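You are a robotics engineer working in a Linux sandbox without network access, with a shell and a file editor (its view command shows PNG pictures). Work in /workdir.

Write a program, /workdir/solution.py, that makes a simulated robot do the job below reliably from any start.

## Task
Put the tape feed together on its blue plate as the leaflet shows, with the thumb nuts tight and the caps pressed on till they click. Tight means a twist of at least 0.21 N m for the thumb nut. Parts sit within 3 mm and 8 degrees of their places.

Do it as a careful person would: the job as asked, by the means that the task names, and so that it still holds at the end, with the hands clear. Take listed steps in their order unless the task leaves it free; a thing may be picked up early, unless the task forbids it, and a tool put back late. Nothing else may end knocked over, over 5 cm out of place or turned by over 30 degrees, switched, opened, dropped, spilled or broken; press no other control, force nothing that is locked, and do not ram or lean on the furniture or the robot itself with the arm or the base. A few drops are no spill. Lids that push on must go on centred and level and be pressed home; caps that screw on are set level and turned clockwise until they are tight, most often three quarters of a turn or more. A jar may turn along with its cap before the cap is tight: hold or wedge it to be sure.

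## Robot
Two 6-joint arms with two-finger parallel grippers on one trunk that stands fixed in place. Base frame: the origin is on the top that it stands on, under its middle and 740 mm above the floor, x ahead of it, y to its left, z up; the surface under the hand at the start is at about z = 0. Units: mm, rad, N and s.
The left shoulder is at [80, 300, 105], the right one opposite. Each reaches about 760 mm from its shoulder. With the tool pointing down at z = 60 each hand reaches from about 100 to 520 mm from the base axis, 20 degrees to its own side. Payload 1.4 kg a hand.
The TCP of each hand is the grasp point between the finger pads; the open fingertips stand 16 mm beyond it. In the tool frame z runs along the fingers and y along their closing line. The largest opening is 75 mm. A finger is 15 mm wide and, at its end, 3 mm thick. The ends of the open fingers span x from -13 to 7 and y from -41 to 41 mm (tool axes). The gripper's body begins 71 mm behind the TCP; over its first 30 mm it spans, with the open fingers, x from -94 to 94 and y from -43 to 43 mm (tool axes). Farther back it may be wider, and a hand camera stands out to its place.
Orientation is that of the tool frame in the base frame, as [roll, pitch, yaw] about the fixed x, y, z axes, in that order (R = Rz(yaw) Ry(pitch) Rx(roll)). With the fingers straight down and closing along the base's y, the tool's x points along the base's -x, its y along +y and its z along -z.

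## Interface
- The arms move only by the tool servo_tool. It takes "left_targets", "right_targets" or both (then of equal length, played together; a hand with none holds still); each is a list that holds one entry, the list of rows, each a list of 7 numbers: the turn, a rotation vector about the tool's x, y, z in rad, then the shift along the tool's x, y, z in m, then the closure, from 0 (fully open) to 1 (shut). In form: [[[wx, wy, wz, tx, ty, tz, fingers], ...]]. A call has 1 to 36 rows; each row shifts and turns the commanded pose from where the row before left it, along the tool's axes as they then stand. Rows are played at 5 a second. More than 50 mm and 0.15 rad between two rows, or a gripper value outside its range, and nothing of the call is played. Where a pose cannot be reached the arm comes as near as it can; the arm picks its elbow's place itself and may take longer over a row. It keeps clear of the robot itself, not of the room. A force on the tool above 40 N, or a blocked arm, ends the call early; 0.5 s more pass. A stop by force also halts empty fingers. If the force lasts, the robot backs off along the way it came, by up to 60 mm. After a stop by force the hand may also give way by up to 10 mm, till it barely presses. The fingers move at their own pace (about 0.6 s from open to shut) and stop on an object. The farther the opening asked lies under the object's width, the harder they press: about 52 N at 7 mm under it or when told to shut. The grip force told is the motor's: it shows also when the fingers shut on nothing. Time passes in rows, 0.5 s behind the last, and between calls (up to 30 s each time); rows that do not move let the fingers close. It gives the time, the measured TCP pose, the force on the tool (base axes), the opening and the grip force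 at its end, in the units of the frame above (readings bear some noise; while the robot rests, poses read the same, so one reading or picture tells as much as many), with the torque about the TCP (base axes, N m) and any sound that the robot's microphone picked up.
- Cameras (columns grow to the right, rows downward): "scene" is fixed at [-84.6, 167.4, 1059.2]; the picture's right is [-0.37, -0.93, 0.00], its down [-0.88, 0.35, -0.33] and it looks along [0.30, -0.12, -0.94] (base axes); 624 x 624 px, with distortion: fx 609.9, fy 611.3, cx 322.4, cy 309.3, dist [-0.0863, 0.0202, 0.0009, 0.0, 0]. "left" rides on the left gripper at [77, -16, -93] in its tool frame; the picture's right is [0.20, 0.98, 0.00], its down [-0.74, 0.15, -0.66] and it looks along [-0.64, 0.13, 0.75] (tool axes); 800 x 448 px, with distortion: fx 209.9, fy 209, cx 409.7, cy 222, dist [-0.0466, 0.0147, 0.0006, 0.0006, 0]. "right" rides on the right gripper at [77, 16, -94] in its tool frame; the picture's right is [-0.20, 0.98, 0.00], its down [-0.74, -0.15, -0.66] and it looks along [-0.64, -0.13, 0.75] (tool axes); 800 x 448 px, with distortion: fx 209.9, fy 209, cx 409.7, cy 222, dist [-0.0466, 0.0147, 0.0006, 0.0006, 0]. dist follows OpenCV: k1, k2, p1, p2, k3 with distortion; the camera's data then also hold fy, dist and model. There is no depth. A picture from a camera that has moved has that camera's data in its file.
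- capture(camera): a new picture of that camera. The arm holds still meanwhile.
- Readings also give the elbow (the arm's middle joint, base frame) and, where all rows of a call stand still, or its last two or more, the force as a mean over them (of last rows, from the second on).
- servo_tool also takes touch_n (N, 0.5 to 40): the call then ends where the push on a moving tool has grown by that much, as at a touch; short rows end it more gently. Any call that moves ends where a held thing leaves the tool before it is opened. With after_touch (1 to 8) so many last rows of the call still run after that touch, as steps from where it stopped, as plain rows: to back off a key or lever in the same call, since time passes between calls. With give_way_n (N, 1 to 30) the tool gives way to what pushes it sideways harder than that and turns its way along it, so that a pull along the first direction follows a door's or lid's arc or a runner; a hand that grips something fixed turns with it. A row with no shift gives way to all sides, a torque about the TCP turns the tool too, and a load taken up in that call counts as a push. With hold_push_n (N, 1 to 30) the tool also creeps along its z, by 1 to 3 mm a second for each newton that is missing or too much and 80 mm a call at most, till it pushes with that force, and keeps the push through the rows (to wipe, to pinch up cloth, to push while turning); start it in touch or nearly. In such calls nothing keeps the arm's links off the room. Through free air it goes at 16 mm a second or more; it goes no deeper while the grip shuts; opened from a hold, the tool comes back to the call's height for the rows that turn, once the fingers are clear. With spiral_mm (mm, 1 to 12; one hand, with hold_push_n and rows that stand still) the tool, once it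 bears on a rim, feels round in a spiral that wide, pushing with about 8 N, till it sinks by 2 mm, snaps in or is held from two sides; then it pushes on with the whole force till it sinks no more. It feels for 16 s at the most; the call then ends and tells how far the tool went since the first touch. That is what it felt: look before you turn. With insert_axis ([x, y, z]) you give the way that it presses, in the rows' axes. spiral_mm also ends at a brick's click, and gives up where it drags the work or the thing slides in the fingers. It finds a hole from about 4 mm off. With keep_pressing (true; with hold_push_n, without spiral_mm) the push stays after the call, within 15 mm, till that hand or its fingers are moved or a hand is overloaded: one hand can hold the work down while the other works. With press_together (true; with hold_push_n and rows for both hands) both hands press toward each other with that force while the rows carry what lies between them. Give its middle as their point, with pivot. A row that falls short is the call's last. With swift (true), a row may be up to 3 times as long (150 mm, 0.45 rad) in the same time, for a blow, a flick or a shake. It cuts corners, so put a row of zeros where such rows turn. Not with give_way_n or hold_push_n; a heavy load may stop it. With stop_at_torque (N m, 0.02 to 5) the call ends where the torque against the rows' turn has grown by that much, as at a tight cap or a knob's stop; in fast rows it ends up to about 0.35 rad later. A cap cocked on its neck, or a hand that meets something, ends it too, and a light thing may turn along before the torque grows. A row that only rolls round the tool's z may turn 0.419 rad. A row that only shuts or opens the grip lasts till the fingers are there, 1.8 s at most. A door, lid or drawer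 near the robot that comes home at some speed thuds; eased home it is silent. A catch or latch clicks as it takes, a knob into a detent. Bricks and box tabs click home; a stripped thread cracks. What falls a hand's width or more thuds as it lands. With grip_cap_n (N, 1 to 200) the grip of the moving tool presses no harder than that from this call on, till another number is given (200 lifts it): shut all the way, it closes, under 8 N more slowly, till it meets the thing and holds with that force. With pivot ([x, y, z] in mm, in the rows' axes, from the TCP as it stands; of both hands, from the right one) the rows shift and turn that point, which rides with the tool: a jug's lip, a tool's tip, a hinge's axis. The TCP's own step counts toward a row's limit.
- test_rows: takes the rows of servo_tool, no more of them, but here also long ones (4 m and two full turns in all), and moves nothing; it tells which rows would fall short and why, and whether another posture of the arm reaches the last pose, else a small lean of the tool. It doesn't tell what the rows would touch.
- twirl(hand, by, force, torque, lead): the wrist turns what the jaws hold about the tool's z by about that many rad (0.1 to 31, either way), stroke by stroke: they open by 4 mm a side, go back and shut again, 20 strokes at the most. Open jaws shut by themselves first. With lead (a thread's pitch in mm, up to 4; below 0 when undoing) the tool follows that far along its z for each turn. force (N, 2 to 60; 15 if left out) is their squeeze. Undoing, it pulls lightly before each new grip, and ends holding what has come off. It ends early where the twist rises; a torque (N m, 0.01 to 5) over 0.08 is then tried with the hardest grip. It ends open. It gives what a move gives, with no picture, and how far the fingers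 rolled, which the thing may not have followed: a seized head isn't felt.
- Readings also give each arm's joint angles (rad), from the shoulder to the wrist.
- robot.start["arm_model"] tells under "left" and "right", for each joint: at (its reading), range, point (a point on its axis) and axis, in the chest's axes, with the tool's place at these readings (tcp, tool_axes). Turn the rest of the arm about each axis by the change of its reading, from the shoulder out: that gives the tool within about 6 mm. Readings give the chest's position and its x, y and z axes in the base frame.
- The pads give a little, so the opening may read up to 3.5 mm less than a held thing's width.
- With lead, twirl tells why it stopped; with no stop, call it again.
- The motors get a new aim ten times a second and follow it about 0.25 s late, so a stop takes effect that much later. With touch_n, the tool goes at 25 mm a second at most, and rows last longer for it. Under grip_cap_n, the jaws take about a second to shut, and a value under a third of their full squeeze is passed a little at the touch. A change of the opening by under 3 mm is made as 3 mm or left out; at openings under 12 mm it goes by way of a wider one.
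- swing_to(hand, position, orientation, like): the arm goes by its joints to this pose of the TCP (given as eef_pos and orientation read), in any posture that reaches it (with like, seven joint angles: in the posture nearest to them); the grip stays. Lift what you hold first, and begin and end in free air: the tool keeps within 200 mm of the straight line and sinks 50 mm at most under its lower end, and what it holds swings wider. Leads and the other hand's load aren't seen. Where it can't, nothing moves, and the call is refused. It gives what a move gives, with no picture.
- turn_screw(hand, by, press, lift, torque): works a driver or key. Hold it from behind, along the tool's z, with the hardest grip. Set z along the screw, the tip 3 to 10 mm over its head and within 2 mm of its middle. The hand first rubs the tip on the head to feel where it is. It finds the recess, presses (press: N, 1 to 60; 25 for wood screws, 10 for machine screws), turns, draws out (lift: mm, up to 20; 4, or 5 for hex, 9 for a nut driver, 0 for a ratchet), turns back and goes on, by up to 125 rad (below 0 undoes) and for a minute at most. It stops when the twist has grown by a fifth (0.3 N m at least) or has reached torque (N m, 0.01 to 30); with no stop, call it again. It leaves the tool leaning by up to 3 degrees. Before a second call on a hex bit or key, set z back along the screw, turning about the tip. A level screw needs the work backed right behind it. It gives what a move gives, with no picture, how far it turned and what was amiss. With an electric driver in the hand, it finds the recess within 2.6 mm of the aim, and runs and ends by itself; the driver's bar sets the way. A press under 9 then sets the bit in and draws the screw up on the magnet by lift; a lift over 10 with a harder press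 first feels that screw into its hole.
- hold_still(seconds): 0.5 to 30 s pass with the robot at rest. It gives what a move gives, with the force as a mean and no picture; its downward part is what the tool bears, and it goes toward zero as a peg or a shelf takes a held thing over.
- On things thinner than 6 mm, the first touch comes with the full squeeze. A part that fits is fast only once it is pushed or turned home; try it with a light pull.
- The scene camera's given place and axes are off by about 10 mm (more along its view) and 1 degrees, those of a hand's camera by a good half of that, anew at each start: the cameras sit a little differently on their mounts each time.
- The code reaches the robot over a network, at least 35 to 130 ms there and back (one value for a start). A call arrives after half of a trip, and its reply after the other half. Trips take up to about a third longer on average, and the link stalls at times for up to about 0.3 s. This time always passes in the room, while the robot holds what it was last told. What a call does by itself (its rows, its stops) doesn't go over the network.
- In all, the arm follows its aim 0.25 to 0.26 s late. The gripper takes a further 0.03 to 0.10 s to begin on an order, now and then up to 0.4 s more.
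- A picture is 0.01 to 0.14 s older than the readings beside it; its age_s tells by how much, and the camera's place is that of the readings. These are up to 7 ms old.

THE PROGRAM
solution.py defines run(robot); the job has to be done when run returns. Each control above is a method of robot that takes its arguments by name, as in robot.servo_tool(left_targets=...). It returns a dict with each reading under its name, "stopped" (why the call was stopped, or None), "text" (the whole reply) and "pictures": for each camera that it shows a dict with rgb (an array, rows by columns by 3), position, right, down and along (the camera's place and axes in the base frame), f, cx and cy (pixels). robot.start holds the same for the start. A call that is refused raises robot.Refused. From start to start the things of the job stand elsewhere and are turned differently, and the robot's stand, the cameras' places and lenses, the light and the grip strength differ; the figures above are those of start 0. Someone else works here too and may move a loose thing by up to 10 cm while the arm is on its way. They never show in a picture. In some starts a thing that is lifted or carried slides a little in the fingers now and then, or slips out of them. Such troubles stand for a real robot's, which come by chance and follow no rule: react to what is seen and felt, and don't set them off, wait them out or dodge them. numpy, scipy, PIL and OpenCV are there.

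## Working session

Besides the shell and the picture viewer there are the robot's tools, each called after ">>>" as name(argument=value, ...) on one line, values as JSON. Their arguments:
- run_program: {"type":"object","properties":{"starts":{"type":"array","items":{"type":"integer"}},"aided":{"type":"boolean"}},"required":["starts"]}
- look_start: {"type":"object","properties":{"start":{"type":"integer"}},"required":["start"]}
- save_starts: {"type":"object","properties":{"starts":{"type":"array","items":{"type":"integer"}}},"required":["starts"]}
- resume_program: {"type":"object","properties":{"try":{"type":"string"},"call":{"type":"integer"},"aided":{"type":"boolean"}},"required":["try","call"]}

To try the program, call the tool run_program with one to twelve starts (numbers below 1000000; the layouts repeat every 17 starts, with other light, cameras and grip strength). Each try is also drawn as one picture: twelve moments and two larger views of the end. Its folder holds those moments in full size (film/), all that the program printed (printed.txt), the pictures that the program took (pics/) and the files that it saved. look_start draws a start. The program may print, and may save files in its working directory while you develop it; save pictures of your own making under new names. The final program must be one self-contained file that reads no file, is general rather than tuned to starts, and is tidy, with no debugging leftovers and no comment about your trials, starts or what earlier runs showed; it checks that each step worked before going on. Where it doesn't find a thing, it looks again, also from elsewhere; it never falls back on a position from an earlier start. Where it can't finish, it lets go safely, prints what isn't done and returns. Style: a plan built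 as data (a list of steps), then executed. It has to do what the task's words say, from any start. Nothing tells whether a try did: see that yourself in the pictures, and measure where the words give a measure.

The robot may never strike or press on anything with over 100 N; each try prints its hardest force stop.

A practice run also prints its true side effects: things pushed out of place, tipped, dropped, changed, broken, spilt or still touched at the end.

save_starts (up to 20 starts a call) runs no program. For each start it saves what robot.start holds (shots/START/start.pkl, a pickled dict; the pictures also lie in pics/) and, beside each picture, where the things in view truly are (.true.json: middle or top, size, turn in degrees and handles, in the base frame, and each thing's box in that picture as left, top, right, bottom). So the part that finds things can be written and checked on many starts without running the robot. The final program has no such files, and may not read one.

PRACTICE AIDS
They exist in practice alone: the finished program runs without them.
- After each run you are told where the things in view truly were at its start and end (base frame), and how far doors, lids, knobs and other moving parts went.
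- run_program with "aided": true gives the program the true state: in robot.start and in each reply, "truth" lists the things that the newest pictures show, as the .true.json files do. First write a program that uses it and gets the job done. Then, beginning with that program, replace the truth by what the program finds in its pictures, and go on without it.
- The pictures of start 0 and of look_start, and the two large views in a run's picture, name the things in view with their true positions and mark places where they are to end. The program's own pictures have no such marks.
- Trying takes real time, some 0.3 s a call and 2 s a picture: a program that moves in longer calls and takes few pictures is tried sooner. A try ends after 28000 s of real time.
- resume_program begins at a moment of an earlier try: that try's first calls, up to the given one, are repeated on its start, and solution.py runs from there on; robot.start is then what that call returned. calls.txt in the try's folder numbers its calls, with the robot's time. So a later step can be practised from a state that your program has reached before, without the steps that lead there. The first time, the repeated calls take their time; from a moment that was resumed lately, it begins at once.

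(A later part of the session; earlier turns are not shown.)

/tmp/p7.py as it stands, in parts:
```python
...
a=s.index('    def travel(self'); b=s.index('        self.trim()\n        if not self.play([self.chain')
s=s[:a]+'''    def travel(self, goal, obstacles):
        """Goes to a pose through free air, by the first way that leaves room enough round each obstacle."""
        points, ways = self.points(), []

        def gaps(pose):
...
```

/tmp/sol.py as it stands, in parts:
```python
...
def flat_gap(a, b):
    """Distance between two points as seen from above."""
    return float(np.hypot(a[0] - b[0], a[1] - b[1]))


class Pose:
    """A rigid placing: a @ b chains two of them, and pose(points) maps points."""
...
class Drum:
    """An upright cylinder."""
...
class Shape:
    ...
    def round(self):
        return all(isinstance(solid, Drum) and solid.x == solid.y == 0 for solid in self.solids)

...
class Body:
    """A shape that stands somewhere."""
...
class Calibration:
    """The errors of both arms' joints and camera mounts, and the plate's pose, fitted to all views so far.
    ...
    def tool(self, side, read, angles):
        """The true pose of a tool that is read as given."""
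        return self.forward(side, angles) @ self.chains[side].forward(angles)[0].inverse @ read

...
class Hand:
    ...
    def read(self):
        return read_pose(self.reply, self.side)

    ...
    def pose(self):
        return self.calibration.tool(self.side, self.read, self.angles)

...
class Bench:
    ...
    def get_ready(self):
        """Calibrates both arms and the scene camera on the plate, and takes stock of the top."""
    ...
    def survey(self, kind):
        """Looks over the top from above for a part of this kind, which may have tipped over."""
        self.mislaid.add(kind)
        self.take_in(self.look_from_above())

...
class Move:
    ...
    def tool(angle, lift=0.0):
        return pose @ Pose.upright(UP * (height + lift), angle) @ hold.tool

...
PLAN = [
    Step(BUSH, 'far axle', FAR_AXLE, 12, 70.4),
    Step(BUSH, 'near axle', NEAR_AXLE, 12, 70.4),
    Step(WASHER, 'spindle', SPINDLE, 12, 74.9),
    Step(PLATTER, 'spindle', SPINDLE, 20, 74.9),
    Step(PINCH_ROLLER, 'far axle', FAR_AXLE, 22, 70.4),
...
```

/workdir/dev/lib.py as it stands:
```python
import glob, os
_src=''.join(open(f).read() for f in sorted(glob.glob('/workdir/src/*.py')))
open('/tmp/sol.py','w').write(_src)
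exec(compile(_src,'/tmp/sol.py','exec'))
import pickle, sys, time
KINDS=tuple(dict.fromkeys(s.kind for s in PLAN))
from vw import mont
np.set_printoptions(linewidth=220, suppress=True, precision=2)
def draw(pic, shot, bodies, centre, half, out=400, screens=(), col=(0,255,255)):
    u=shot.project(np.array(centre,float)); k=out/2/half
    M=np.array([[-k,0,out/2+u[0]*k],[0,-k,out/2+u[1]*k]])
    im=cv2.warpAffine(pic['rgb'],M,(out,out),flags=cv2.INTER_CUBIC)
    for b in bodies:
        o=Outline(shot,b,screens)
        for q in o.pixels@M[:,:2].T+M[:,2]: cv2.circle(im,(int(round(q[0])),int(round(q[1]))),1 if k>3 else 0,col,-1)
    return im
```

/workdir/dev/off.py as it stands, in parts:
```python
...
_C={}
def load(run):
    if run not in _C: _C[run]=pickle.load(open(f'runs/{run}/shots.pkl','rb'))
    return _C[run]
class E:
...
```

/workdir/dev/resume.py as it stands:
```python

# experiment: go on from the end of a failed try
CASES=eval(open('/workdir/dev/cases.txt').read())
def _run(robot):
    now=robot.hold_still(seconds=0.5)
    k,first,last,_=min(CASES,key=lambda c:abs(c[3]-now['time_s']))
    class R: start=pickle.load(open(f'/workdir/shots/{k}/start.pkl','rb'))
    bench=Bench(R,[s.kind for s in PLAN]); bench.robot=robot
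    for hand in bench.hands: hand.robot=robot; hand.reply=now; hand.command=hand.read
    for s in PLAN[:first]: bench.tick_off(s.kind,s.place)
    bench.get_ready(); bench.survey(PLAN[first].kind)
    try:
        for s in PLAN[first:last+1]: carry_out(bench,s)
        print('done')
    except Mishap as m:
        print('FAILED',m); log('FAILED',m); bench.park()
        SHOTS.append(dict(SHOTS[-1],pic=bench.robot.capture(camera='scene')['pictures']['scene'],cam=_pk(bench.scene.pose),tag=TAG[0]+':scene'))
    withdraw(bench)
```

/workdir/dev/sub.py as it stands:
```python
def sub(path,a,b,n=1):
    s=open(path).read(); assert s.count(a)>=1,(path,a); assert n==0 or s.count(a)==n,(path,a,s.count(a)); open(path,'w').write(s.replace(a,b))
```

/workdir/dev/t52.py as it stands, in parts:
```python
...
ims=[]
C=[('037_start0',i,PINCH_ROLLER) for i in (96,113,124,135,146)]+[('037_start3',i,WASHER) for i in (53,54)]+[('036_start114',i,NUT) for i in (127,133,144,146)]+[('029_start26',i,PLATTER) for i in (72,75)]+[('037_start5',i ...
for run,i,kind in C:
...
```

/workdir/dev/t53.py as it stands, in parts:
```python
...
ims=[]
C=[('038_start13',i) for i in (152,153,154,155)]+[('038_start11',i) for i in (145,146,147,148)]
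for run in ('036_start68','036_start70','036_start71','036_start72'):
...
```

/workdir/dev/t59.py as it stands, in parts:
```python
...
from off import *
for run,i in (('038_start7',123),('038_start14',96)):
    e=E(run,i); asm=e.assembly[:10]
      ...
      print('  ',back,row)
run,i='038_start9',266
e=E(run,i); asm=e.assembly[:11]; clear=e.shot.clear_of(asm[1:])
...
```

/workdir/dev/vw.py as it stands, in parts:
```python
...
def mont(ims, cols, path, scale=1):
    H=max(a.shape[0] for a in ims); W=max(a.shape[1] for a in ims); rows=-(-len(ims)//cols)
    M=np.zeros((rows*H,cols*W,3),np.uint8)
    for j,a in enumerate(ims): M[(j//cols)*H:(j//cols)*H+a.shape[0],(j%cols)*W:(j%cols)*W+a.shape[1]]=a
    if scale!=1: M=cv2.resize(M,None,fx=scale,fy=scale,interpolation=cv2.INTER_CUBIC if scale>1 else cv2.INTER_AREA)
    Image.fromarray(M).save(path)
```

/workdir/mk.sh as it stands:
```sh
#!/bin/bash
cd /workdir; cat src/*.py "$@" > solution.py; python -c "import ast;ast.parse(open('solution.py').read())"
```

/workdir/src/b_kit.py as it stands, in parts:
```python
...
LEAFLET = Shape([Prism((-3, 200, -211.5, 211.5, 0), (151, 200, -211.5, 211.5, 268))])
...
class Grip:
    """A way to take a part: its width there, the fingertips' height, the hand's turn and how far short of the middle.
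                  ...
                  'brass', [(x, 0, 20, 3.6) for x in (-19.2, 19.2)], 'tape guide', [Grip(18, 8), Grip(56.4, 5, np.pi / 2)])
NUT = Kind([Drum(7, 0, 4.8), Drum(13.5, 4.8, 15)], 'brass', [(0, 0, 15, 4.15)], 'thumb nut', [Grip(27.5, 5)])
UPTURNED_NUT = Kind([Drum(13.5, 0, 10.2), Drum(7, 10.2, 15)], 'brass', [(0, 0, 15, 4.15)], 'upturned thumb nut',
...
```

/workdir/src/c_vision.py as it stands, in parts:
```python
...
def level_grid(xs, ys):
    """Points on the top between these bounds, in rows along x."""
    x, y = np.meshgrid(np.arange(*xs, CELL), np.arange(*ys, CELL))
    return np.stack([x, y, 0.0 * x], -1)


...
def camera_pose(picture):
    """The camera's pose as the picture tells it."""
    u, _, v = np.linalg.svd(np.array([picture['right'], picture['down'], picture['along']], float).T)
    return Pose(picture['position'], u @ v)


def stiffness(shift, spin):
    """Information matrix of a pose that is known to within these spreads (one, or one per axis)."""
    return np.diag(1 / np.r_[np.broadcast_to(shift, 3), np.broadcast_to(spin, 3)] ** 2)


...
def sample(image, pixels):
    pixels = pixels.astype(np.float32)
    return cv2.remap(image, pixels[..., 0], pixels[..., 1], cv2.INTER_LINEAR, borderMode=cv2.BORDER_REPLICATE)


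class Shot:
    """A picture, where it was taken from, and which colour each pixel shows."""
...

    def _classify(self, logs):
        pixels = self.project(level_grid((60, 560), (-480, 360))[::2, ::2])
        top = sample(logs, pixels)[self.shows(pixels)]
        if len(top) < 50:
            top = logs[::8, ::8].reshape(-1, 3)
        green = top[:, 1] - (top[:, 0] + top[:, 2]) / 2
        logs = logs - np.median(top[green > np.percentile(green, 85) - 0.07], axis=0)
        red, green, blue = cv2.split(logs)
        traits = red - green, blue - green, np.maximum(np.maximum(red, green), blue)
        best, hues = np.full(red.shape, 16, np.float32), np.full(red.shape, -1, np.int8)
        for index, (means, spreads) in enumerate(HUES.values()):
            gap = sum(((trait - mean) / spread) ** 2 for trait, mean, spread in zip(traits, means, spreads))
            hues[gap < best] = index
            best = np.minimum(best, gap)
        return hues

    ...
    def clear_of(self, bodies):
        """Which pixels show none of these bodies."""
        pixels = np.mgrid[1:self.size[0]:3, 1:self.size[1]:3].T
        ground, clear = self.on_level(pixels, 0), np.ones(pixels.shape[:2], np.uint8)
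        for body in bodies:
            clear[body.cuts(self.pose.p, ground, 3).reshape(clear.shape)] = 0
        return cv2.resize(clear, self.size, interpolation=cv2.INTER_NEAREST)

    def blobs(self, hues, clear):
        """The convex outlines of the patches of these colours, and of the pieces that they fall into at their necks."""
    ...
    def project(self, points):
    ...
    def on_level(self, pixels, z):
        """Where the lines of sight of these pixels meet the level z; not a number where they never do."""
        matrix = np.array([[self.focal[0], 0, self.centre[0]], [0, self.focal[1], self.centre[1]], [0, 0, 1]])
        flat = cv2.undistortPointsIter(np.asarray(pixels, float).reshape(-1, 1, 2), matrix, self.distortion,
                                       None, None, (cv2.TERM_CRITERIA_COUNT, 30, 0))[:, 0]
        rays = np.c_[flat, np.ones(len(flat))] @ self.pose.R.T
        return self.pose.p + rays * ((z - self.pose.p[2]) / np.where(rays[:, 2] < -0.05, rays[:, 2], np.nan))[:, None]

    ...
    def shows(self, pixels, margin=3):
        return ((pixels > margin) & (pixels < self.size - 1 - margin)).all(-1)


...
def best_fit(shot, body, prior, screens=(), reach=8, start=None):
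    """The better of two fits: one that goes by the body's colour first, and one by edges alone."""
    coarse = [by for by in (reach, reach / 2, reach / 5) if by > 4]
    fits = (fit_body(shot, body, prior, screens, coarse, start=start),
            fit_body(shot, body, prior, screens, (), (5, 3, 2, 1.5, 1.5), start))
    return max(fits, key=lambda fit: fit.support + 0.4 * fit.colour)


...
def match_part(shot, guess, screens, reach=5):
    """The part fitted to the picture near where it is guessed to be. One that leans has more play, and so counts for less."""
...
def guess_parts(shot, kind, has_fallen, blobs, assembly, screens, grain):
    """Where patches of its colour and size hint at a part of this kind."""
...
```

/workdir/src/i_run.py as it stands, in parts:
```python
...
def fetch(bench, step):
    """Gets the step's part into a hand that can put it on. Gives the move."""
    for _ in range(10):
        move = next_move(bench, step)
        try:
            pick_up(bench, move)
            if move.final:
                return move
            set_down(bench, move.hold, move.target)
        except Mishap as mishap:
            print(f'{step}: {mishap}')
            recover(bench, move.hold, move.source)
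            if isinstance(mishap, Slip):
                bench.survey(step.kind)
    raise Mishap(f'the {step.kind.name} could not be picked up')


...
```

>>> resume_program(try="038_start13", call=775)

```text
start 13: the program crashed; ended at 1062 s after 24 calls; force stops 0; side effects: none; picture: runs/045_start13/film.png
truly, at the start (base frame, mm): brake washer middle [235.0, -10.0, 4.0], turned -100.0 degrees; reel platter middle [113.0, 96.0, 12.0], turned 32.0 degrees; small tape reel middle [487.0, 154.0, 10.0], turned -83.0 degrees; keeper disc middle [453.0, 244.0, 8.0], turned -97.0 degrees; roller bush middle [494.0, -45.0, 5.0], turned 166.0 degrees; roller bush middle [222.0, -99.0, 5.0], turned -125.0 degrees; drive roller middle [401.0, -281.0, 11.0], turned 60.0 degrees; pinch roller middle [545.0, -328.0, 11.0], turned -118.0 degrees; roller bridge middle [102.0, -157.0, 5.0], turned 62.0 degrees; guide roller middle [202.0, 159.0, 12.0], turned 1.0 degrees; guide roller middle [471.0, -174.0, 12.0], turned -57.0 degrees; tape guide middle [226.0, -275.0, 20.0], turned -68.0 degrees; thumb nut middle [212.0, 87.0, 8.0], turned -132.0 degrees; thumb nut middle [512.0, 75.0, 8.0], turned 150.0 degrees; thumb nut middle [208.0, -177.0, 8.0], turned -58.0 degrees; post cap middle [481.0, -318.0, 8.0], turned 64.0 degrees
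truly, at the end (base frame, mm): reel platter middle [380.0, 100.0, 32.0], turned 58.0 degrees; keeper disc middle [380.0, 99.0, 51.0], turned -133.0 degrees; drive roller middle [338.0, -47.0, 33.0], turned 54.0 degrees; pinch roller middle [392.0, -47.0, 33.0], turned 116.0 degrees; roller bridge middle [366.0, -47.0, 50.0], turned 90.0 degrees; guide roller middle [317.0, 38.0, 32.0], turned -15.0 degrees; guide roller middle [410.0, 8.0, 32.0], turned -16.0 degrees; tape guide middle [366.0, -96.0, 32.0], turned 89.0 degrees; thumb nut middle [261.0, 38.0, 8.0], turned -175.0 degrees; thumb nut middle [512.0, 75.0, 8.0], turned 150.0 degrees; thumb nut middle [208.0, -177.0, 8.0], turned -58.0 degrees; post cap middle [317.0, 38.0, 53.0], turned 74.0 degrees; post cap middle [410.0, 8.0, 53.0], turned 99.0 degrees; white mailer left inner wall middle [110.0, -601.0, 2.0], turned to 0.0 degrees (shut 90.0, open 0.0); purple sample box middle [235.0, -575.0, 9.0], turned 0.0 degrees; white mailer left wall top middle [110.0, -635.0, 2.0], turned to 0.0 degrees (shut 90.0, open 0.0)
truly, parts that move: white mailer left inner wall turns from 90 (shut) to 0 (open) degrees: 0 at the start, 0 to 0 on the way, 0 at the end; white mailer left wall top turns from 90 (shut) to 0 (open) degrees: 0 at the start, 0 to 0 on the way, 0 at the end
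Traceback (most recent call last):
  File "solution.py", line 2099, in run
    try: _run(robot)
         ~~~~^^^^^^^
  File "solution.py", line 2127, in _run
    bench.get_ready(); bench.survey(PLAN[first].kind)
    ~~~~~~~~~~~~~~~^^
  File "solution.py", line 2089, in _traced_get_ready
    BENCH[0]=self; _get_ready(self)
                   ~~~~~~~~~~^^^^^^
  File "solution.py", line 1240, in get_ready
    leaflet = find_leaflet([view for hand in self.hands for view in self.calibrate(hand)])
                                                                    ~~~~~~~~~~~~~~^^^^^^
  File "solution.py", line 1291, in calibrate
    raise Mishap(f'the {hand.side} hand could not make out the plate')
<run_path>.Mishap: the left hand could not make out the plate
```

```bash
cd /workdir && python - <<'E'
import sys; sys.path.insert(0,'dev')
from sub import sub
sub('dev/resume.py',"k,first,last,_=min","k,first,last,_,src=min")
sub('dev/resume.py',"""    bench.get_ready(); bench.survey(PLAN[first].kind)
""","""    c=pickle.load(open(f'/workdir/runs/{src}/cal.pkl','rb')); BENCH[0]=bench; Calibration.add=lambda *a:None
    bench.calibration.values=c['values']; bench.calibration.first_plate=Pose(*c['first']); bench.scene.pose=Pose(*c['scene_pose']); bench.bare=c['bare']
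    bench.fixtures.append(Body(LEAFLET,Pose(*c['leaflet']))); pickle.dump(c,open('cal.pkl','wb'))
    bench.survey(PLAN[first].kind)
""")
c=eval(open('dev/cases.txt').read()); c=[x+(r,) for x,r in zip(c,('038_start7','038_start9','038_start14','038_start13','037_start5','038_start11'))]
c[3]=(13,14,16,*c[3][3:])
open('dev/cases.txt','w').write(repr(c))
E
python -c "
import pickle
for r in ('038_start13','037_start5','038_start11'): print(pickle.load(open(f'/workdir/runs/{r}/cal.pkl','rb')).keys())"; ./mk.sh dev/trace.py dev/resume.py
```

```text
dict_keys(['leaflet', 'values', 'first', 'scene_pose', 'bare'])
dict_keys(['leaflet', 'values', 'first', 'scene_pose', 'bare'])
dict_keys(['leaflet', 'values', 'first', 'scene_pose', 'bare'])
```

>>> resume_program(try="038_start13", call=775)

```text
start 13: the program ran to its end; ended at 1861 s after 521 calls; force stops 0; side effects: none; picture: runs/046_start13/film.png
truly, at the start (base frame, mm): brake washer middle [235.0, -10.0, 4.0], turned -100.0 degrees; reel platter middle [113.0, 96.0, 12.0], turned 32.0 degrees; small tape reel middle [487.0, 154.0, 10.0], turned -83.0 degrees; keeper disc middle [453.0, 244.0, 8.0], turned -97.0 degrees; roller bush middle [494.0, -45.0, 5.0], turned 166.0 degrees; roller bush middle [222.0, -99.0, 5.0], turned -125.0 degrees; drive roller middle [401.0, -281.0, 11.0], turned 60.0 degrees; pinch roller middle [545.0, -328.0, 11.0], turned -118.0 degrees; roller bridge middle [102.0, -157.0, 5.0], turned 62.0 degrees; guide roller middle [202.0, 159.0, 12.0], turned 1.0 degrees; guide roller middle [471.0, -174.0, 12.0], turned -57.0 degrees; tape guide middle [226.0, -275.0, 20.0], turned -68.0 degrees; thumb nut middle [212.0, 87.0, 8.0], turned -132.0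 degrees; thumb nut middle [512.0, 75.0, 8.0], turned 150.0 degrees; thumb nut middle [208.0, -177.0, 8.0], turned -58.0 degrees; post cap middle [481.0, -318.0, 8.0], turned 64.0 degrees
truly, at the end (base frame, mm): reel platter middle [380.0, 100.0, 31.0], turned 58.0 degrees; small tape reel middle [380.0, 100.0, 32.0], turned -112.0 degrees; keeper disc middle [380.0, 99.0, 51.0], turned -133.0 degrees; drive roller middle [338.0, -47.0, 33.0], turned 54.0 degrees; pinch roller middle [392.0, -47.0, 33.0], turned 116.0 degrees; roller bridge middle [366.0, -47.0, 50.0], turned 90.0 degrees; guide roller middle [317.0, 38.0, 32.0], turned -15.0 degrees; guide roller middle [410.0, 8.0, 32.0], turned -16.0 degrees; tape guide middle [366.0, -96.0, 32.0], turned 89.0 degrees; thumb nut middle [338.0, -46.0, 62.0], turned 62.0 degrees; thumb nut middle [392.0, -46.0, 62.0], turned 62.0 degrees; thumb nut middle [380.0, 100.0, 66.0], turned -72.0 degrees; post cap middle [317.0, 38.0, 53.0], turned 74.0 degrees; post cap middle [410.0, 8.0, 53.0], turned 99.0 degrees; purple sample box middle [235.0, -575.0, 9.0], turned 0.0 degrees; white mailer left inner wall middle [110.0, -601.0, 2.0], turned to 0.0 degrees (shut 90.0, open 0.0)
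truly, parts that move: white mailer left inner wall turns from 90 (shut) to 0 (open) degrees: 0 at the start, 0 to 0 on the way, 0 at the end; white mailer left wall top turns from 90 (shut) to 0 (open) degrees: 0 at the start, 0 to 0 on the way, 0 at the end; white mailer lid turns from 90 (shut) to 0 (open) degrees: -0 at the start, -0 to -0 on the way, -0 at the end
thumb nut on the spindle: the thumb nut is not where it was seen before
thumb nut on the spindle: the thumb nut is not where it was seen before
thumb nut on the near axle: the thumb nut is not where it was seen before
thumb nut on the near axle: the thumb nut on its side is not where it was seen before
thumb nut on the near axle: the thumb nut on its side is not between the fingers
thumb nut on the near axle: the thumb nut on its side is not where it was seen before
thumb nut on the near axle: the thumb nut on its side is not between the fingers
done
```

```bash
cd /workdir && grep -n "STEP\|allowed_move\|!!\|take_in\|shot.*pick\|lower\|take_hold off" runs/046_start13/log.txt | awk '!/take_hold off/ || ++n<0' | cut -c1-230 | head -90
```

```text
1:  1008    take_in thumb nut 520,53 0.96 | thumb nut 267,27 0.88 | thumb nut 205,-191 0.88
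3:  1008 STEP 14 thumb nut on the spindle
4:  1008    allowed_move -> cost 0.9 left lean 0.12 grip(27.5,0) from [ 205.2 -191.3   -0.2] yaw -1.26 score 0.88 to [387.5  83.8  58.7] yaw -0.58 final True
5:  1020     shot 0 14:pick_up
6:  1020    take_in thumb nut 203,-186 0.89
7:  1020    pick_up !! Mishap('the thumb nut is not where it was seen before')
11:  1023    allowed_move -> cost 1.0 left lean 0.12 grip(27.5,0) from [266.5  26.7   2.4] yaw -0.37 score 0.88 to [387.5  83.8  58.7] yaw -0.58 final True
12:  1028     shot 1 14:pick_up
13:  1028    take_in upturned thumb nut 265,27 0.85 | thumb nut 205,-187 0.55
14:  1028    pick_up !! Mishap('the thumb nut is not where it was seen before')
18:  1031    allowed_move -> cost 1.9 left lean 0.24 grip(27.5,0) from [ 202.6 -185.7   -1.4] yaw -1.29 score 0.89 to [387.5  83.8  58.7] yaw -0.58 final True
19:  1037     shot 2 14:pick_up
20:  1037    take_in thumb nut 199,-184 0.94
21:  1041     shot 3 14:pick_up
24:  1046     shot 4 14:pick_up
30:  1061    lower -> 6.99
34:  1069    lower -> -0.86
139:  1248 STEP 15 thumb nut on the far axle
140:  1248    allowed_move -> cost 4.6 left lean 0.36 grip(27.5,0) from [519.8  53.1  -0. ] yaw -0.76 score 0.96 to [140.   0.   0.] yaw -1.31 final False
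141:  1252     shot 8 15:pick_up
142:  1252    take_in thumb nut 519,52 0.93
143:  1255     shot 9 15:pick_up
146:  1262     shot 10 15:pick_up
149:  1273    lower -> 0.73
151:  1283    allowed_move -> cost 0.7 right lean 0.12 grip(27.5,0) from [140.   0.   0.] yaw 1.31 score 1.00 to [393.2 -63.6  54.6] yaw 0.62 final True
152:  1289     shot 11 15:pick_up
153:  1289    take_in thumb nut 139,1 0.97 | upturned thumb nut 266,26 0.82
154:  1293     shot 12 15:pick_up
157:  1300     shot 13 15:pick_up
163:  1312    lower -> 0.32
248:  1469 STEP 16 thumb nut on the near axle
249:  1469    allowed_move -> cost 2.9 right lean 0.57 grip(27.5,0,LYING) from [265.2  26.9   1.4] yaw 2.63 score 0.85 to [ 340.  -200.    12.9] yaw 0.34 final False
250:  1477     shot 16 16:pick_up
251:  1477    take_in upturned thumb nut 266,24 0.92
252:  1480     shot 17 16:pick_up
255:  1486     shot 18 16:pick_up
258:  1502    lower -> 0.91
260:  1504    allowed_move -> cost 0.1 right lean 0.00 grip(27.5,0) from [ 340. -200.    0.] yaw 0.34 score 1.00 to [338.8 -61.2  54.6] yaw 0.71 final True
261:  1508     shot 19 16:pick_up
262:  1508    take_in thumb nut on its side 333,-198 0.93
263:  1508    pick_up !! Mishap('the thumb nut is not where it was seen before')
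266:  1510    allowed_move -> cost 6.7 right lean 0.24 grip(27.5,0,LYING) from [ 332.7 -197.9    0.9] yaw 0.38 score 0.93 to [165.  25.   0.] yaw 1.05 final False
267:  1514     shot 20 16:pick_up
268:  1514    take_in thumb nut on its side 337,-195 0.93
269:  1514    pick_up !! Mishap('the thumb nut on its side is not where it was seen before')
272:  1515    allowed_move -> cost 2.9 right lean 0.70 grip(27.5,0,LYING) from [ 336.7 -194.8    1.5] yaw -2.74 score 0.93 to [215.  -50.    5.2] yaw -0.78 final False
273:  1519     shot 21 16:pick_up
274:  1519    take_in thumb nut on its side 335,-195 0.97
275:  1522     shot 22 16:pick_up
277:  1522    pick_up !! Mishap('the thumb nut on its side is not between the fingers')
281:  1528    take_in thumb nut on its side 332,-199 0.91
284:  1528    allowed_move -> cost 7.4 right lean 0.48 grip(27.5,0,LYING) from [ 331.8 -199.1    0. ] yaw 0.37 score 0.91 to [165.  25.   0.] yaw 1.05 final False
285:  1536     shot 23 16:pick_up
286:  1536    take_in thumb nut on its side 338,-195 0.91
287:  1536    pick_up !! Mishap('the thumb nut on its side is not where it was seen before')
290:  1538    allowed_move -> cost 5.0 right lean 0.70 grip(27.5,0,LYING) from [ 337.7 -194.9    1.3] yaw -2.72 score 0.91 to [215.  -50.    5.2] yaw -0.78 final False
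291:  1541     shot 24 16:pick_up
292:  1541    take_in thumb nut on its side 336,-195 0.99
293:  1544     shot 25 16:pick_up
295:  1544    pick_up !! Mishap('the thumb nut on its side is not between the fingers')
299:  1550    take_in thumb nut on its side 332,-199 0.89
302:  1550    allowed_move -> cost 7.7 right lean 0.20 grip(27.5,0,LYING) from [ 331.8 -199.     0. ] yaw 0.37 score 0.89 to [165.   0.   0.] yaw 1.05 final False
303:  1557     shot 26 16:pick_up
304:  1557    take_in thumb nut on its side 331,-198 0.94
305:  1562     shot 27 16:pick_up
308:  1570     shot 28 16:pick_up
311:  1580    lower -> 0.95
313:  1590    allowed_move -> cost 3.2 left lean 0.57 grip(27.5,0,LYING) from [165.   0.   0.] yaw 1.05 score 1.00 to [340.  200.    5.2] yaw -0.34 final False
314:  1595     shot 29 16:pick_up
315:  1595    take_in thumb nut on its side 164,1 0.93
316:  1600     shot 30 16:pick_up
319:  1604     shot 31 16:pick_up
322:  1619    lower -> 2.41
324:  1622    allowed_move -> cost 2.2 left lean 0.24 grip(27.5,0) from [340. 200.   0.] yaw -0.34 score 1.00 to [338.8 -61.2  54.6] yaw -0.91 final True
325:  1625     shot 32 16:pick_up
326:  1625    take_in thumb nut 325,206 0.96
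327:  1629     shot 33 16:pick_up
330:  1635     shot 34 16:pick_up
336:  1648    lower -> 9.86
340:  1655    lower -> 7.11
344:  1665    lower -> 5.69
348:  1671    lower -> -0.01
```

```bash
cd /workdir && cat > dev/t60.py <<'E'
import sys; sys.path.insert(0,'dev')
from off import *
ims=[]; run='046_start13'
for i in (19,20,21,22,23,24,25,26,27,29,30,32):
    e=E(run,i); scr=[e.fingers]+e.assembly
    old=[p for p in e.loose if flat_gap(p.middle,e.tool.p)<60][:1]
    clear=e.shot.clear_of([e.fingers]); kind=NUT.on_its_side
    ms=[match_part(e.shot,g,scr,5) for g in guess_parts(e.shot,kind,False,e.shot.blobs(kind.hues,clear),e.assembly,scr,1.6)]
    ms=sorted([m for m in ms if flat_gap(m.middle,e.tool.p)<60],key=lambda m:-m.score*(1+m.detail/2))
    print(i,'old',[(p.pose.p,round(p.pose.yaw,2)) for p in old],[(round(m.pose.yaw,2),round(float(m.score),2),round(m.detail,2)) for m in ms])
    if old:
        m=match_part(e.shot,old[0],[e.fingers],8); f=best_fit(e.shot,old[0],stiffness([15,15,1.5],[.004,.004,.2]),[e.fingers],8); print('    again',m.pose.p,round(float(m.score),2),round(f.support,2),round(f.colour,2),round(f.share,2))
    c=(ms or old)[0]
    im=draw(e.pic,e.shot,old,c.middle,45,280); cv2.putText(im,'%d'%i,(4,16),0,0.5,(255,255,0)); ims.append(im)
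mont(ims,6,'v/a.png')
E
python dev/t60.py
```

```text
19 old [(array([ 340., -200.,    0.]), 0.34)] [(0.38, 0.93, 0.35), (-2.77, 0.72, 0.19)]
    again [ 336.26 -196.52    1.48] 0.4 0.43 0.95 1.0
20 old [(array([ 332.73, -197.91,    0.87]), 0.38)] [(-2.74, 0.92, 0.21), (0.4, 0.83, 0.28)]
    again [ 332.06 -196.67    1.82] 0.83 0.83 1.0 1.0
21 old [(array([ 336.74, -194.76,    1.48]), -2.74)] [(-2.75, 0.97, 0.19), (0.38, 0.81, 0.32)]
    again [ 335.28 -195.1     2.23] 0.97 0.97 1.0 1.0
22 old [(array([ 335.29, -195.1 ,    2.22]), -2.75)] []
    again [ 335.29 -196.8     2.  ] 0.0 0.94 0.0 1.0
23 old [(array([ 331.84, -199.08,    0.01]), 0.37)] [(-2.72, 0.9, 0.21), (0.41, 0.81, 0.3)]
    again [ 333.64 -196.76    1.06] 0.79 0.79 1.0 1.0
24 old [(array([ 337.72, -194.91,    1.28]), -2.72)] [(-2.74, 0.99, 0.2), (0.39, 0.86, 0.35)]
    again [ 335.92 -195.49    2.26] 0.99 0.99 1.0 1.0
25 old [(array([ 336.11, -195.44,    2.13]), -2.74)] []
    again [ 335.8  -195.2     2.21] 0.0 0.98 0.11 1.0
26 old [(array([ 331.79, -199.04,    0.01]), 0.37)] [(0.38, 0.94, 0.37), (-2.78, 0.65, 0.23)]
    again [ 331.3  -198.46    0.54] 0.94 0.94 1.0 1.0
27 old [(array([ 331.3 , -198.46,    0.54]), 0.38)] [(0.39, 0.89, 0.35), (-2.8, 0.62, 0.18)]
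    again [ 330.59 -197.35    1.84] 0.91 0.91 1.0 1.0
29 old [(array([165.,   0.,   0.]), 1.05)] [(1.05, 0.79, 0.15), (-2.13, 0.32, 0.0)]
    again [164.48   1.04  -0.39] 0.79 0.83 0.96 1.0
30 old [(array([164.48,   1.04,  -0.38]), 1.05)] [(1.02, 0.83, 0.16), (-2.1, 0.35, 0.0)]
    again [163.31   1.14  -0.8 ] 0.82 0.84 0.97 1.0
32 old [(array([340., 200.,   0.]), -0.34)] [(2.89, 0.48, 0.03), (-0.34, 0.32, 0.06)]
    again [333.42 203.11   0.44] 0.02 0.11 0.23 1.0
```

View /workdir/v/a.png

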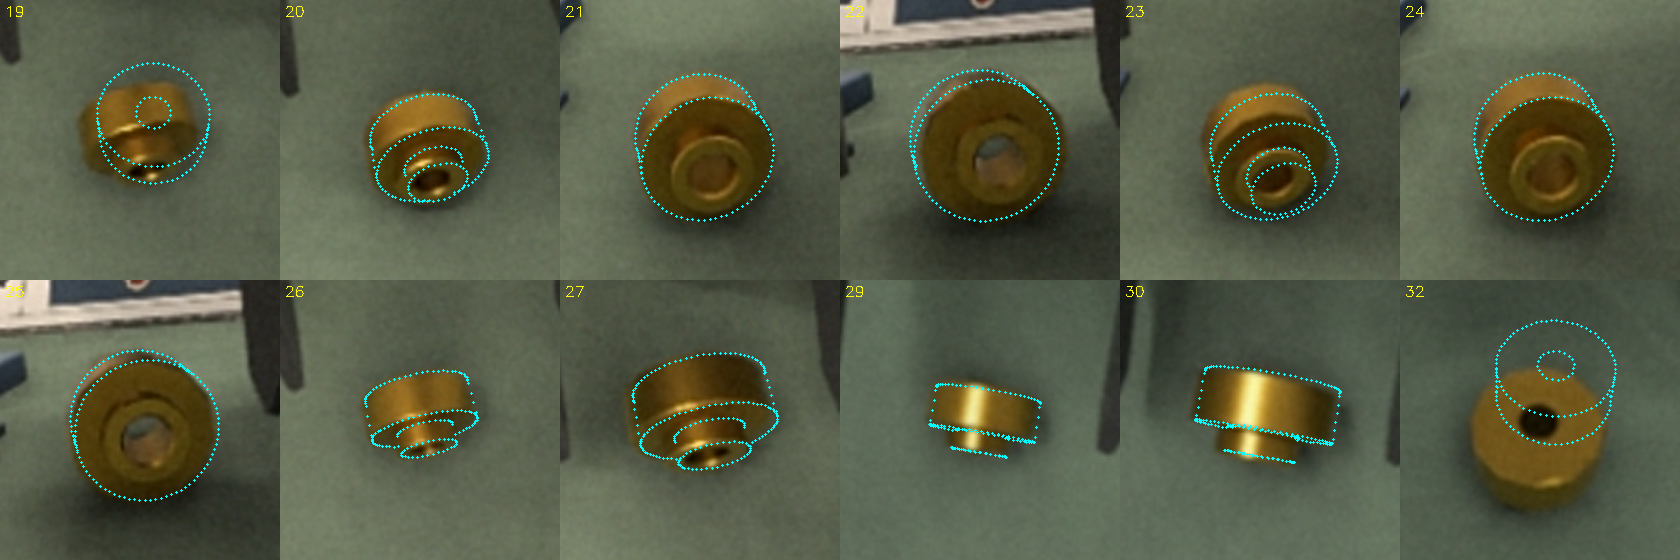

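```bash
cd /workdir && python - <<'E'
import sys; sys.path.insert(0,'dev')
from off import *
for i in (21,22,25):
    e=E('046_start13',i); p=[p for p in e.loose if flat_gap(p.middle,e.tool.p)<60][0]
    u=e.shot.project(p.middle+np.array([[0,0,9],[0,0,-9],[0,0,12.]])).astype(int); rgb=e.pic['rgb']
    g=e.shot.project(p.middle*[1,1,0]+np.array([[40,0,0],[0,40,0.]])).astype(int)
    print(i,[tuple(rgb[y,x].tolist())+(int(e.shot.hues[y,x]),) for x,y in u],[tuple(rgb[y,x].tolist())+(int(e.shot.hues[y,x]),) for x,y in g])
E
```

```text
21 [(79, 56, 8, 6), (75, 53, 14, 6), (156, 114, 48, 6)] [(94, 69, 15, 6), (111, 120, 97, 0)]
22 [(75, 58, 12, 7), (81, 61, 20, 7), (91, 75, 48, 9)] [(63, 48, 17, 7), (90, 98, 79, -1)]
25 [(81, 61, 11, 7), (76, 55, 18, 7), (79, 60, 21, 7)] [(80, 64, 14, 7), (103, 109, 89, -1)]
```

```bash
cd /workdir && cat > dev/t61.py <<'E'
import sys; sys.path.insert(0,'dev')
from off import *
import off
def ref(top,q=85,d=0.07):
    green=top[:,1]-(top[:,0]+top[:,2])/2
    m=np.median(top[green>np.percentile(green,q)-d],axis=0); return m[0]-m[1],m[2]-m[1],m[1]
Shot._classify=lambda s,logs: setattr(s,'logs',logs)
res=[]
for run in sys.argv[1:]:
    rows=[]
    for i,e in enumerate(load(run)):
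        if 'scene' in e['tag']: continue
        s=Shot(e['pic'],Pose(*e['cam'])); logs=s.logs
        px=s.project(level_grid((60,560),(-480,360))[::2,::2]); top=sample(logs,px)[s.shows(px)]
        if len(top)<50: top=logs[::8,::8].reshape(-1,3)
        g=np.mgrid[4:s.size[0]:8,4:s.size[1]:8].T.reshape(-1,2); w=s.on_level(g,0)
        ok=(w[:,0]>0)&(w[:,0]<600)&(np.abs(w[:,1])<600)
        t2=logs[g[ok,1],g[ok,0]]
        rows.append((e['side']=='left',i,*ref(top),*ref(t2)))
    R=np.array(rows)
    for side in (0,1):
        r=R[R[:,0]==side]
        if len(r)<5: continue
        m=np.median(r[:,2:4],0); d1=np.linalg.norm(r[:,2:4]-m,axis=1); d2=np.linalg.norm(r[:,5:7]-m,axis=1)
        print(run,side,len(r),'med',m,'grid: p50 %.3f p95 %.3f max %.3f'%(*np.percentile(d1,[50,95,100]),),r[d1>0.06,1].astype(int),'| area: p50 %.3f p95 %.3f max %.3f'%(*np.percentile(d2,[50,95,100]),),r[d2>0.06,1].astype(int),'bright sd %.2f'%r[:,4].std())
    off._C.clear()
E
python dev/t61.py 046_start13 039_start75 039_start76 039_start79 039_start80 039_start81 039_start84 038_start9 037_start5
```

```text
046_start13 0 18 med [-0.08 -0.22] grid: p50 0.007 p95 0.575 max 0.621 [22 25] | area: p50 0.007 p95 0.013 max 0.014 [] bright sd 0.18
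046_start13 1 22 med [-0.13 -0.19] grid: p50 0.005 p95 0.009 max 0.011 [] | area: p50 0.006 p95 0.018 max 0.020 [] bright sd 0.06
039_start75 0 44 med [-0.19 -0.16] grid: p50 0.005 p95 0.016 max 0.914 [85] | area: p50 0.006 p95 0.020 max 0.021 [] bright sd 0.08
039_start75 1 67 med [-0.18 -0.15] grid: p50 0.004 p95 0.011 max 0.027 [] | area: p50 0.004 p95 0.013 max 0.019 [] bright sd 0.07
039_start76 0 57 med [-0.13 -0.15] grid: p50 0.005 p95 0.015 max 0.025 [] | area: p50 0.006 p95 0.015 max 0.025 [] bright sd 0.05
039_start76 1 51 med [-0.14 -0.18] grid: p50 0.004 p95 0.011 max 0.035 [] | area: p50 0.004 p95 0.016 max 0.023 [] bright sd 0.05
039_start79 0 116 med [-0.09 -0.21] grid: p50 0.005 p95 0.013 max 0.020 [] | area: p50 0.005 p95 0.012 max 0.019 [] bright sd 0.07
039_start79 1 17 med [-0.1  -0.19] grid: p50 0.005 p95 0.012 max 0.013 [] | area: p50 0.006 p95 0.013 max 0.015 [] bright sd 0.07
039_start80 0 76 med [-0.15 -0.13] grid: p50 0.005 p95 0.017 max 0.043 [] | area: p50 0.006 p95 0.040 max 0.065 [92] bright sd 0.06
039_start80 1 47 med [-0.17 -0.13] grid: p50 0.004 p95 0.012 max 0.017 [] | area: p50 0.004 p95 0.012 max 0.030 [] bright sd 0.06
039_start81 0 65 med [-0.12 -0.18] grid: p50 0.004 p95 0.016 max 0.028 [] | area: p50 0.006 p95 0.021 max 0.044 [] bright sd 0.06
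039_start81 1 46 med [-0.19 -0.11] grid: p50 0.004 p95 0.013 max 0.023 [] | area: p50 0.004 p95 0.009 max 0.012 [] bright sd 0.06
039_start84 0 93 med [-0.12 -0.23] grid: p50 0.005 p95 0.011 max 0.025 [] | area: p50 0.005 p95 0.012 max 0.018 [] bright sd 0.07
039_start84 1 21 med [-0.14 -0.19] grid: p50 0.006 p95 0.011 max 0.011 [] | area: p50 0.006 p95 0.013 max 0.015 [] bright sd 0.06
038_start9 0 154 med [-0.12 -0.22] grid: p50 0.005 p95 0.014 max 0.022 [] | area: p50 0.005 p95 0.014 max 0.070 [100] bright sd 0.05
038_start9 1 112 med [-0.15 -0.18] grid: p50 0.004 p95 0.013 max 0.030 [] | area: p50 0.004 p95 0.008 max 0.016 [] bright sd 0.05
037_start5 0 140 med [-0.1  -0.25] grid: p50 0.003 p95 0.011 max 0.017 [] | area: p50 0.004 p95 0.011 max 0.031 [] bright sd 0.06
037_start5 1 126 med [-0.08 -0.25] grid: p50 0.004 p95 0.013 max 0.019 [] | area: p50 0.005 p95 0.017 max 0.027 [] bright sd 0.06
```

```bash
cd /workdir && cat > dev/t61.py <<'E'
import sys; sys.path.insert(0,'dev')
from off import *
import off
def ref(top,q=85,d=0.07):
    green=top[:,1]-(top[:,0]+top[:,2])/2
    m=np.median(top[green>np.percentile(green,q)-d],axis=0); return m[0]-m[1],m[2]-m[1]
Shot._classify=lambda s,logs: setattr(s,'logs',logs)
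V=((85,.07),(88,.06),(90,.05),(93,.05),(95,.06)); D=[]; N=[]
for run in sys.argv[1:]:
    rows=[]
    for i,e in enumerate(load(run)):
        if 'scene' in e['tag']: continue
        s=Shot(e['pic'],Pose(*e['cam'])); logs=s.logs
        px=s.project(level_grid((60,560),(-480,360))[::2,::2]); top=sample(logs,px)[s.shows(px)]
        if len(top)<50: top=logs[::8,::8].reshape(-1,3)
        g=np.mgrid[4:s.size[0]:8,4:s.size[1]:8].T.reshape(-1,2); w=s.on_level(g,0)
        ok=(np.abs(w[:,:2]-(310,-60))<(290,540)).all(1)
        t2=logs[g[ok,1],g[ok,0]]; N.append(len(t2))
        rows.append((e['side']=='left',i,*ref(top),*[x for v in V for x in ref(t2,*v)]))
    R=np.array(rows)
    for side in (0,1):
        r=R[R[:,0]==side]
        if len(r)<5: continue
        c=r[:,2:].reshape(len(r),-1,2); D.append(np.linalg.norm(c-np.median(c[:,0],0),axis=2))
    off._C.clear()
D=np.vstack(D); print(len(D),min(N)); np.set_printoptions(precision=3)
for k,v in enumerate(('grid',)+V): print(v,np.percentile(D[:,k],[50,95,99,99.8,100]),(D[:,k]>0.05).sum())
E
python dev/t61.py 046_start13 $(cd runs; ls -d 039_* 038_* 036_*)
```

```text
3354 510
grid [0.005 0.014 0.027 0.047 0.914] 6
(85, 0.07) [0.005 0.016 0.033 0.066 0.116] 13
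(88, 0.06) [0.005 0.015 0.033 0.069 1.118] 14
(90, 0.05) [0.005 0.015 0.04  0.656 1.128] 28
(93, 0.05) [0.005 0.022 0.764 1.108 1.285] 116
(95, 0.06) [0.005 0.607 0.971 1.112 1.332] 357
```

```bash
cd /workdir && python - <<'E'
import re
s=open('dev/t61.py').read()
s=s.replace("""    m=np.median(top[green>np.percentile(green,q)-d],axis=0); return m[0]-m[1],m[2]-m[1]""","""    top,green=top[green<0.36],green[green<0.36]
    m=np.median(top[green>np.percentile(green,q)-d],axis=0); return m[0]-m[1],m[2]-m[1]""")
s=s.replace("V=((85,.07),(88,.06),(90,.05),(93,.05),(95,.06))","G=[]; V=((85,.07),(90,.07),(90,.05),(93,.06),(95,.07))").replace("c=r[:,2:].reshape(len(r),-1,2);","c=r[:,2:].reshape(len(r),-1,2); G.append(-np.median(c[:,0],0).mean());")
s+="print('greenness',np.percentile(G,[0,50,100]))\n"
open('dev/t61.py','w').write(s)
E
python dev/t61.py 046_start13 $(cd runs; ls -d 039_* 038_* 036_*); python - <<'E'
import sys; sys.path.insert(0,'/workdir/dev')
from lib import *
Shot._classify=lambda s,logs: setattr(s,'logs',logs)
G=[]
for f in glob.glob('/workdir/shots/*/start.pkl'):
    for c,p in pickle.load(open(f,'rb'))['pictures'].items():
        s=Shot(p,camera_pose(p)); px=s.project(level_grid((60,560),(-480,360))[::2,::2]); top=sample(s.logs,px)[s.shows(px)]
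        g=top[:,1]-(top[:,0]+top[:,2])/2; G.append(np.median(g[g>np.percentile(g,85)-0.07]))
print(len(G),np.percentile(G,[0,5,50,95,100]))
E
```

```text
3354 510
grid [0.004 0.011 0.018 0.028 0.045] 0
(85, 0.07) [0.004 0.011 0.016 0.022 0.032] 0
(90, 0.07) [0.004 0.011 0.016 0.021 0.031] 0
(90, 0.05) [0.004 0.01  0.015 0.019 0.031] 0
(93, 0.06) [0.004 0.01  0.015 0.02  0.032] 0
(95, 0.07) [0.004 0.011 0.015 0.021 0.03 ] 0
greenness [0.138 0.162 0.197]
183 [0.12 0.14 0.16 0.18 0.19]
```

```bash
cd /workdir && python - <<'E'
import sys; sys.path.insert(0,'dev')
from sub import sub
sub('src/c_vision.py',"""    def _classify(self, logs):
""","""    def _classify(self, logs):
        \"\"\"Colours are judged against the top, which is the greenest thing in view but for vivid ones.\"\"\"
""")
sub('src/c_vision.py',"""        logs = logs - np.median(top[green > np.percentile(green, 85) - 0.07], axis=0)
""","""        dull = green < max(0.32, np.percentile(green, 5))
        logs = logs - np.median(top[dull & (green > np.percentile(green[dull], 85) - 0.07)], axis=0)
""")
sub('src/b_kit.py',"""'thumb nut', [Grip(27.5, 5)])""","""'thumb nut', [Grip(27.5, 5)],
           ends=(Drum(4.15, 0, 0), Drum(4.15, 15, 15)))""")
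E
python dev/t60.py | grep -v again
```

```text
19 old [(array([ 340., -200.,    0.]), 0.34)] [(0.38, 0.88, 0.39), (-2.77, 0.61, 0.18)]
20 old [(array([ 332.73, -197.91,    0.87]), 0.38)] [(0.41, 0.79, 0.36), (-2.74, 0.8, 0.25)]
21 old [(array([ 336.74, -194.76,    1.48]), -2.74)] [(-2.76, 0.9, 0.34), (0.3, 0.8, 0.43)]
22 old [(array([ 335.29, -195.1 ,    2.22]), -2.75)] [(0.35, 0.85, 0.46), (-2.78, 0.82, 0.26), (2.76, 0.7, 0.23), (-0.29, 0.67, 0.32)]
23 old [(array([ 331.84, -199.08,    0.01]), 0.37)] [(-2.72, 0.84, 0.33), (0.41, 0.78, 0.4)]
24 old [(array([ 337.72, -194.91,    1.28]), -2.72)] [(0.37, 0.82, 0.41), (-2.74, 0.82, 0.27)]
25 old [(array([ 336.11, -195.44,    2.13]), -2.74)] [(0.39, 0.88, 0.5), (-2.82, 0.89, 0.31), (-2.96, 0.77, 0.25), (-0.06, 0.7, 0.33)]
26 old [(array([ 331.79, -199.04,    0.01]), 0.37)] [(0.38, 0.94, 0.42), (-2.77, 0.61, 0.32)]
27 old [(array([ 331.3 , -198.46,    0.54]), 0.38)] [(0.36, 0.81, 0.33), (-2.82, 0.53, 0.17)]
29 old [(array([165.,   0.,   0.]), 1.05)] [(1.05, 0.78, 0.11), (-2.1, 0.48, 0.16)]
30 old [(array([164.48,   1.04,  -0.38]), 1.05)] [(1.02, 0.83, 0.14), (-2.1, 0.39, 0.0)]
32 old [(array([340., 200.,   0.]), -0.34)] [(2.88, 0.43, 0.09), (-0.34, 0.28, 0.06)]
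```

```bash
cd /workdir && python - <<'E'
import sys; sys.path.insert(0,'dev')
from sub import sub
sub('src/i_run.py',"    for _ in range(10):\n        move = next_move","    for _ in range(15):\n        move = next_move")
E
./mk.sh dev/trace.py dev/resume.py
```

```text
(no output)
```

>>> resume_program(try="037_start5", call=467)

```text
start 5: the program ran to its end; ended at 1168 s after 216 calls; force stops 0; side effects: none; picture: runs/047_start5/film.png
truly, at the start (base frame, mm): brake washer middle [351.0, 324.0, 4.0], turned -32.0 degrees; reel platter middle [340.0, 235.0, 12.0], turned -90.0 degrees; small tape reel middle [449.0, 184.0, 10.0], turned 116.0 degrees; keeper disc middle [463.0, 289.0, 8.0], turned 99.0 degrees; roller bush middle [202.0, -275.0, 5.0], turned 120.0 degrees; roller bush middle [480.0, -44.0, 5.0], turned -17.0 degrees; drive roller middle [206.0, -108.0, 11.0], turned 57.0 degrees; pinch roller middle [331.0, -175.0, 11.0], turned 102.0 degrees; roller bridge middle [533.0, -270.0, 5.0], turned -176.0 degrees; guide roller middle [429.0, -253.0, 12.0], turned -151.0 degrees; guide roller middle [317.0, -383.0, 12.0], turned 34.0 degrees; tape guide middle [102.0, -4.0, 20.0], turned 144.0 degrees; thumb nut middle [236.0, 322.0, 8.0], turned 160.0 degrees; thumb nut middle [255.0, 123.0, 8.0], turned -80.0 degrees; thumb nut middle [148.0, 134.0, 8.0], turned 137.0 degrees; post cap middle [82.0, -149.0, 8.0], turned -126.0 degrees
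truly, at the end (base frame, mm): reel platter middle [380.0, 101.0, 32.0], turned -141.0 degrees; small tape reel middle [453.0, 184.0, 10.0], turned 113.0 degrees; keeper disc middle [463.0, 289.0, 8.0], turned 99.0 degrees; drive roller middle [338.0, -47.0, 33.0], turned 17.0 degrees; pinch roller middle [392.0, -46.0, 33.0], turned 114.0 degrees; roller bridge middle [533.0, -270.0, 5.0], turned -176.0 degrees; guide roller middle [317.0, 38.0, 32.0], turned 11.0 degrees; guide roller middle [410.0, 8.0, 32.0], turned 92.0 degrees; tape guide middle [102.0, -4.0, 20.0], turned 144.0 degrees; thumb nut middle [236.0, 322.0, 8.0], turned 160.0 degrees; thumb nut middle [255.0, 123.0, 8.0], turned -80.0 degrees; thumb nut middle [148.0, 134.0, 8.0], turned 137.0 degrees; post cap middle [82.0, -149.0, 8.0], turned -126.0 degrees; post cap middle [303.0, -295.0, 8.0], turned -75.0 degrees; white mailer left inner wall middle [110.0, -601.0, 2.0], turned to 0.0 degrees (shut 90.0, open 0.0); long partition middle [229.0, 485.0, 17.0], turned -90.0 degrees
truly, parts that move: white mailer left inner wall turns from 90 (shut) to 0 (open) degrees: 0 at the start, 0 to 0 on the way, 0 at the end; white mailer left wall top turns from 90 (shut) to 0 (open) degrees: 0 at the start, 0 to 0 on the way, 0 at the end
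guide roller on the near guide post: the guide roller is not where it was seen before
guide roller on the near guide post: the guide roller is not where it was seen before
guide roller on the near guide post: the guide roller is not between the fingers
guide roller on the near guide post: the guide roller is not where it was seen before
guide roller on the near guide post: the guide roller is not where it was seen before
done
```

>>> resume_program(try="038_start11", call=886)

```text
start 11: the program ran to its end; ended at 1692 s after 165 calls; force stops 0; side effects: none; picture: runs/048_start11/film.png
truly, at the start (base frame, mm): brake washer middle [236.0, 4.0, 4.0], turned 152.0 degrees; reel platter middle [186.0, -140.0, 12.0], turned -168.0 degrees; small tape reel middle [481.0, -43.0, 10.0], turned 96.0 degrees; keeper disc middle [240.0, 187.0, 8.0], turned 151.0 degrees; roller bush middle [345.0, -525.0, 5.0], turned -137.0 degrees; roller bush middle [362.0, -430.0, 5.0], turned 60.0 degrees; drive roller middle [570.0, -485.0, 11.0], turned 171.0 degrees; pinch roller middle [269.0, -429.0, 11.0], turned -47.0 degrees; roller bridge middle [428.0, -512.0, 5.0], turned -176.0 degrees; guide roller middle [457.0, -203.0, 12.0], turned 76.0 degrees; guide roller middle [191.0, -260.0, 12.0], turned 17.0 degrees; tape guide middle [602.0, -351.0, 20.0], turned 148.0 degrees; thumb nut middle [290.0, -267.0, 8.0], turned 2.0 degrees; thumb nut middle [359.0, -268.0, 8.0], turned 1.0 degrees; thumb nut middle [199.0, -435.0, 8.0], turned 26.0 degrees; post cap middle [337.0, -331.0, 8.0], turned -13.0 degrees
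truly, at the end (base frame, mm): reel platter middle [380.0, -1.0, 31.0], turned -179.0 degrees; small tape reel middle [380.0, -2.0, 32.0], turned 123.0 degrees; keeper disc middle [380.0, 0.0, 51.0], turned 122.0 degrees; drive roller middle [338.0, -147.0, 33.0], turned -151.0 degrees; pinch roller middle [391.0, -146.0, 33.0], turned 26.0 degrees; roller bridge middle [366.0, -147.0, 50.0], turned -90.0 degrees; guide roller middle [410.0, -92.0, 32.0], turned 125.0 degrees; guide roller middle [317.0, -63.0, 32.0], turned 73.0 degrees; tape guide middle [366.0, -196.0, 32.0], turned 90.0 degrees; thumb nut middle [390.0, -73.0, 25.0], turned -17.0 degrees; thumb nut middle [380.0, 0.0, 66.0], turned -4.0 degrees; thumb nut middle [392.0, -146.0, 62.0], turned 77.0 degrees; post cap middle [410.0, -92.0, 53.0], turned -7.0 degrees; post cap middle [317.0, -62.0, 53.0], turned -162.0 degrees; purple sample box middle [235.0, -675.0, 9.0], turned 0.0 degrees; white mailer left inner wall middle [110.0, -701.0, 2.0], turned to 0.0 degrees (shut 90.0, open 0.0)
truly, parts that move: white mailer left inner wall turns from 90 (shut) to 0 (open) degrees: 0 at the start, 0 to 0 on the way, 0 at the end
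thumb nut on the near axle: the thumb nut is not where it was seen before
thumb nut on the near axle: the thumb nut is not where it was seen before
thumb nut on the near axle: the thumb nut is not between the fingers
thumb nut on the near axle: the thumb nut is not where it was seen before
thumb nut on the near axle: the thumb nut is not where it was seen before
thumb nut on the near axle: the thumb nut is not between the fingers
thumb nut on the near axle: the thumb nut is not where it was seen before
thumb nut on the near axle: the thumb nut is not where it was seen before
thumb nut on the near axle: the thumb nut is not where it was seen before
thumb nut on the near axle: the thumb nut is not between the fingers
thumb nut on the near axle: the thumb nut is not where it was seen before
thumb nut on the near axle: the thumb nut is not where it was seen before
thumb nut on the near axle: the thumb nut is not where it was seen before
thumb nut on the near axle: the thumb nut is not where it was seen before
thumb nut on the near axle: the thumb nut is not where it was seen before
FAILED the thumb nut could not be picked up
```

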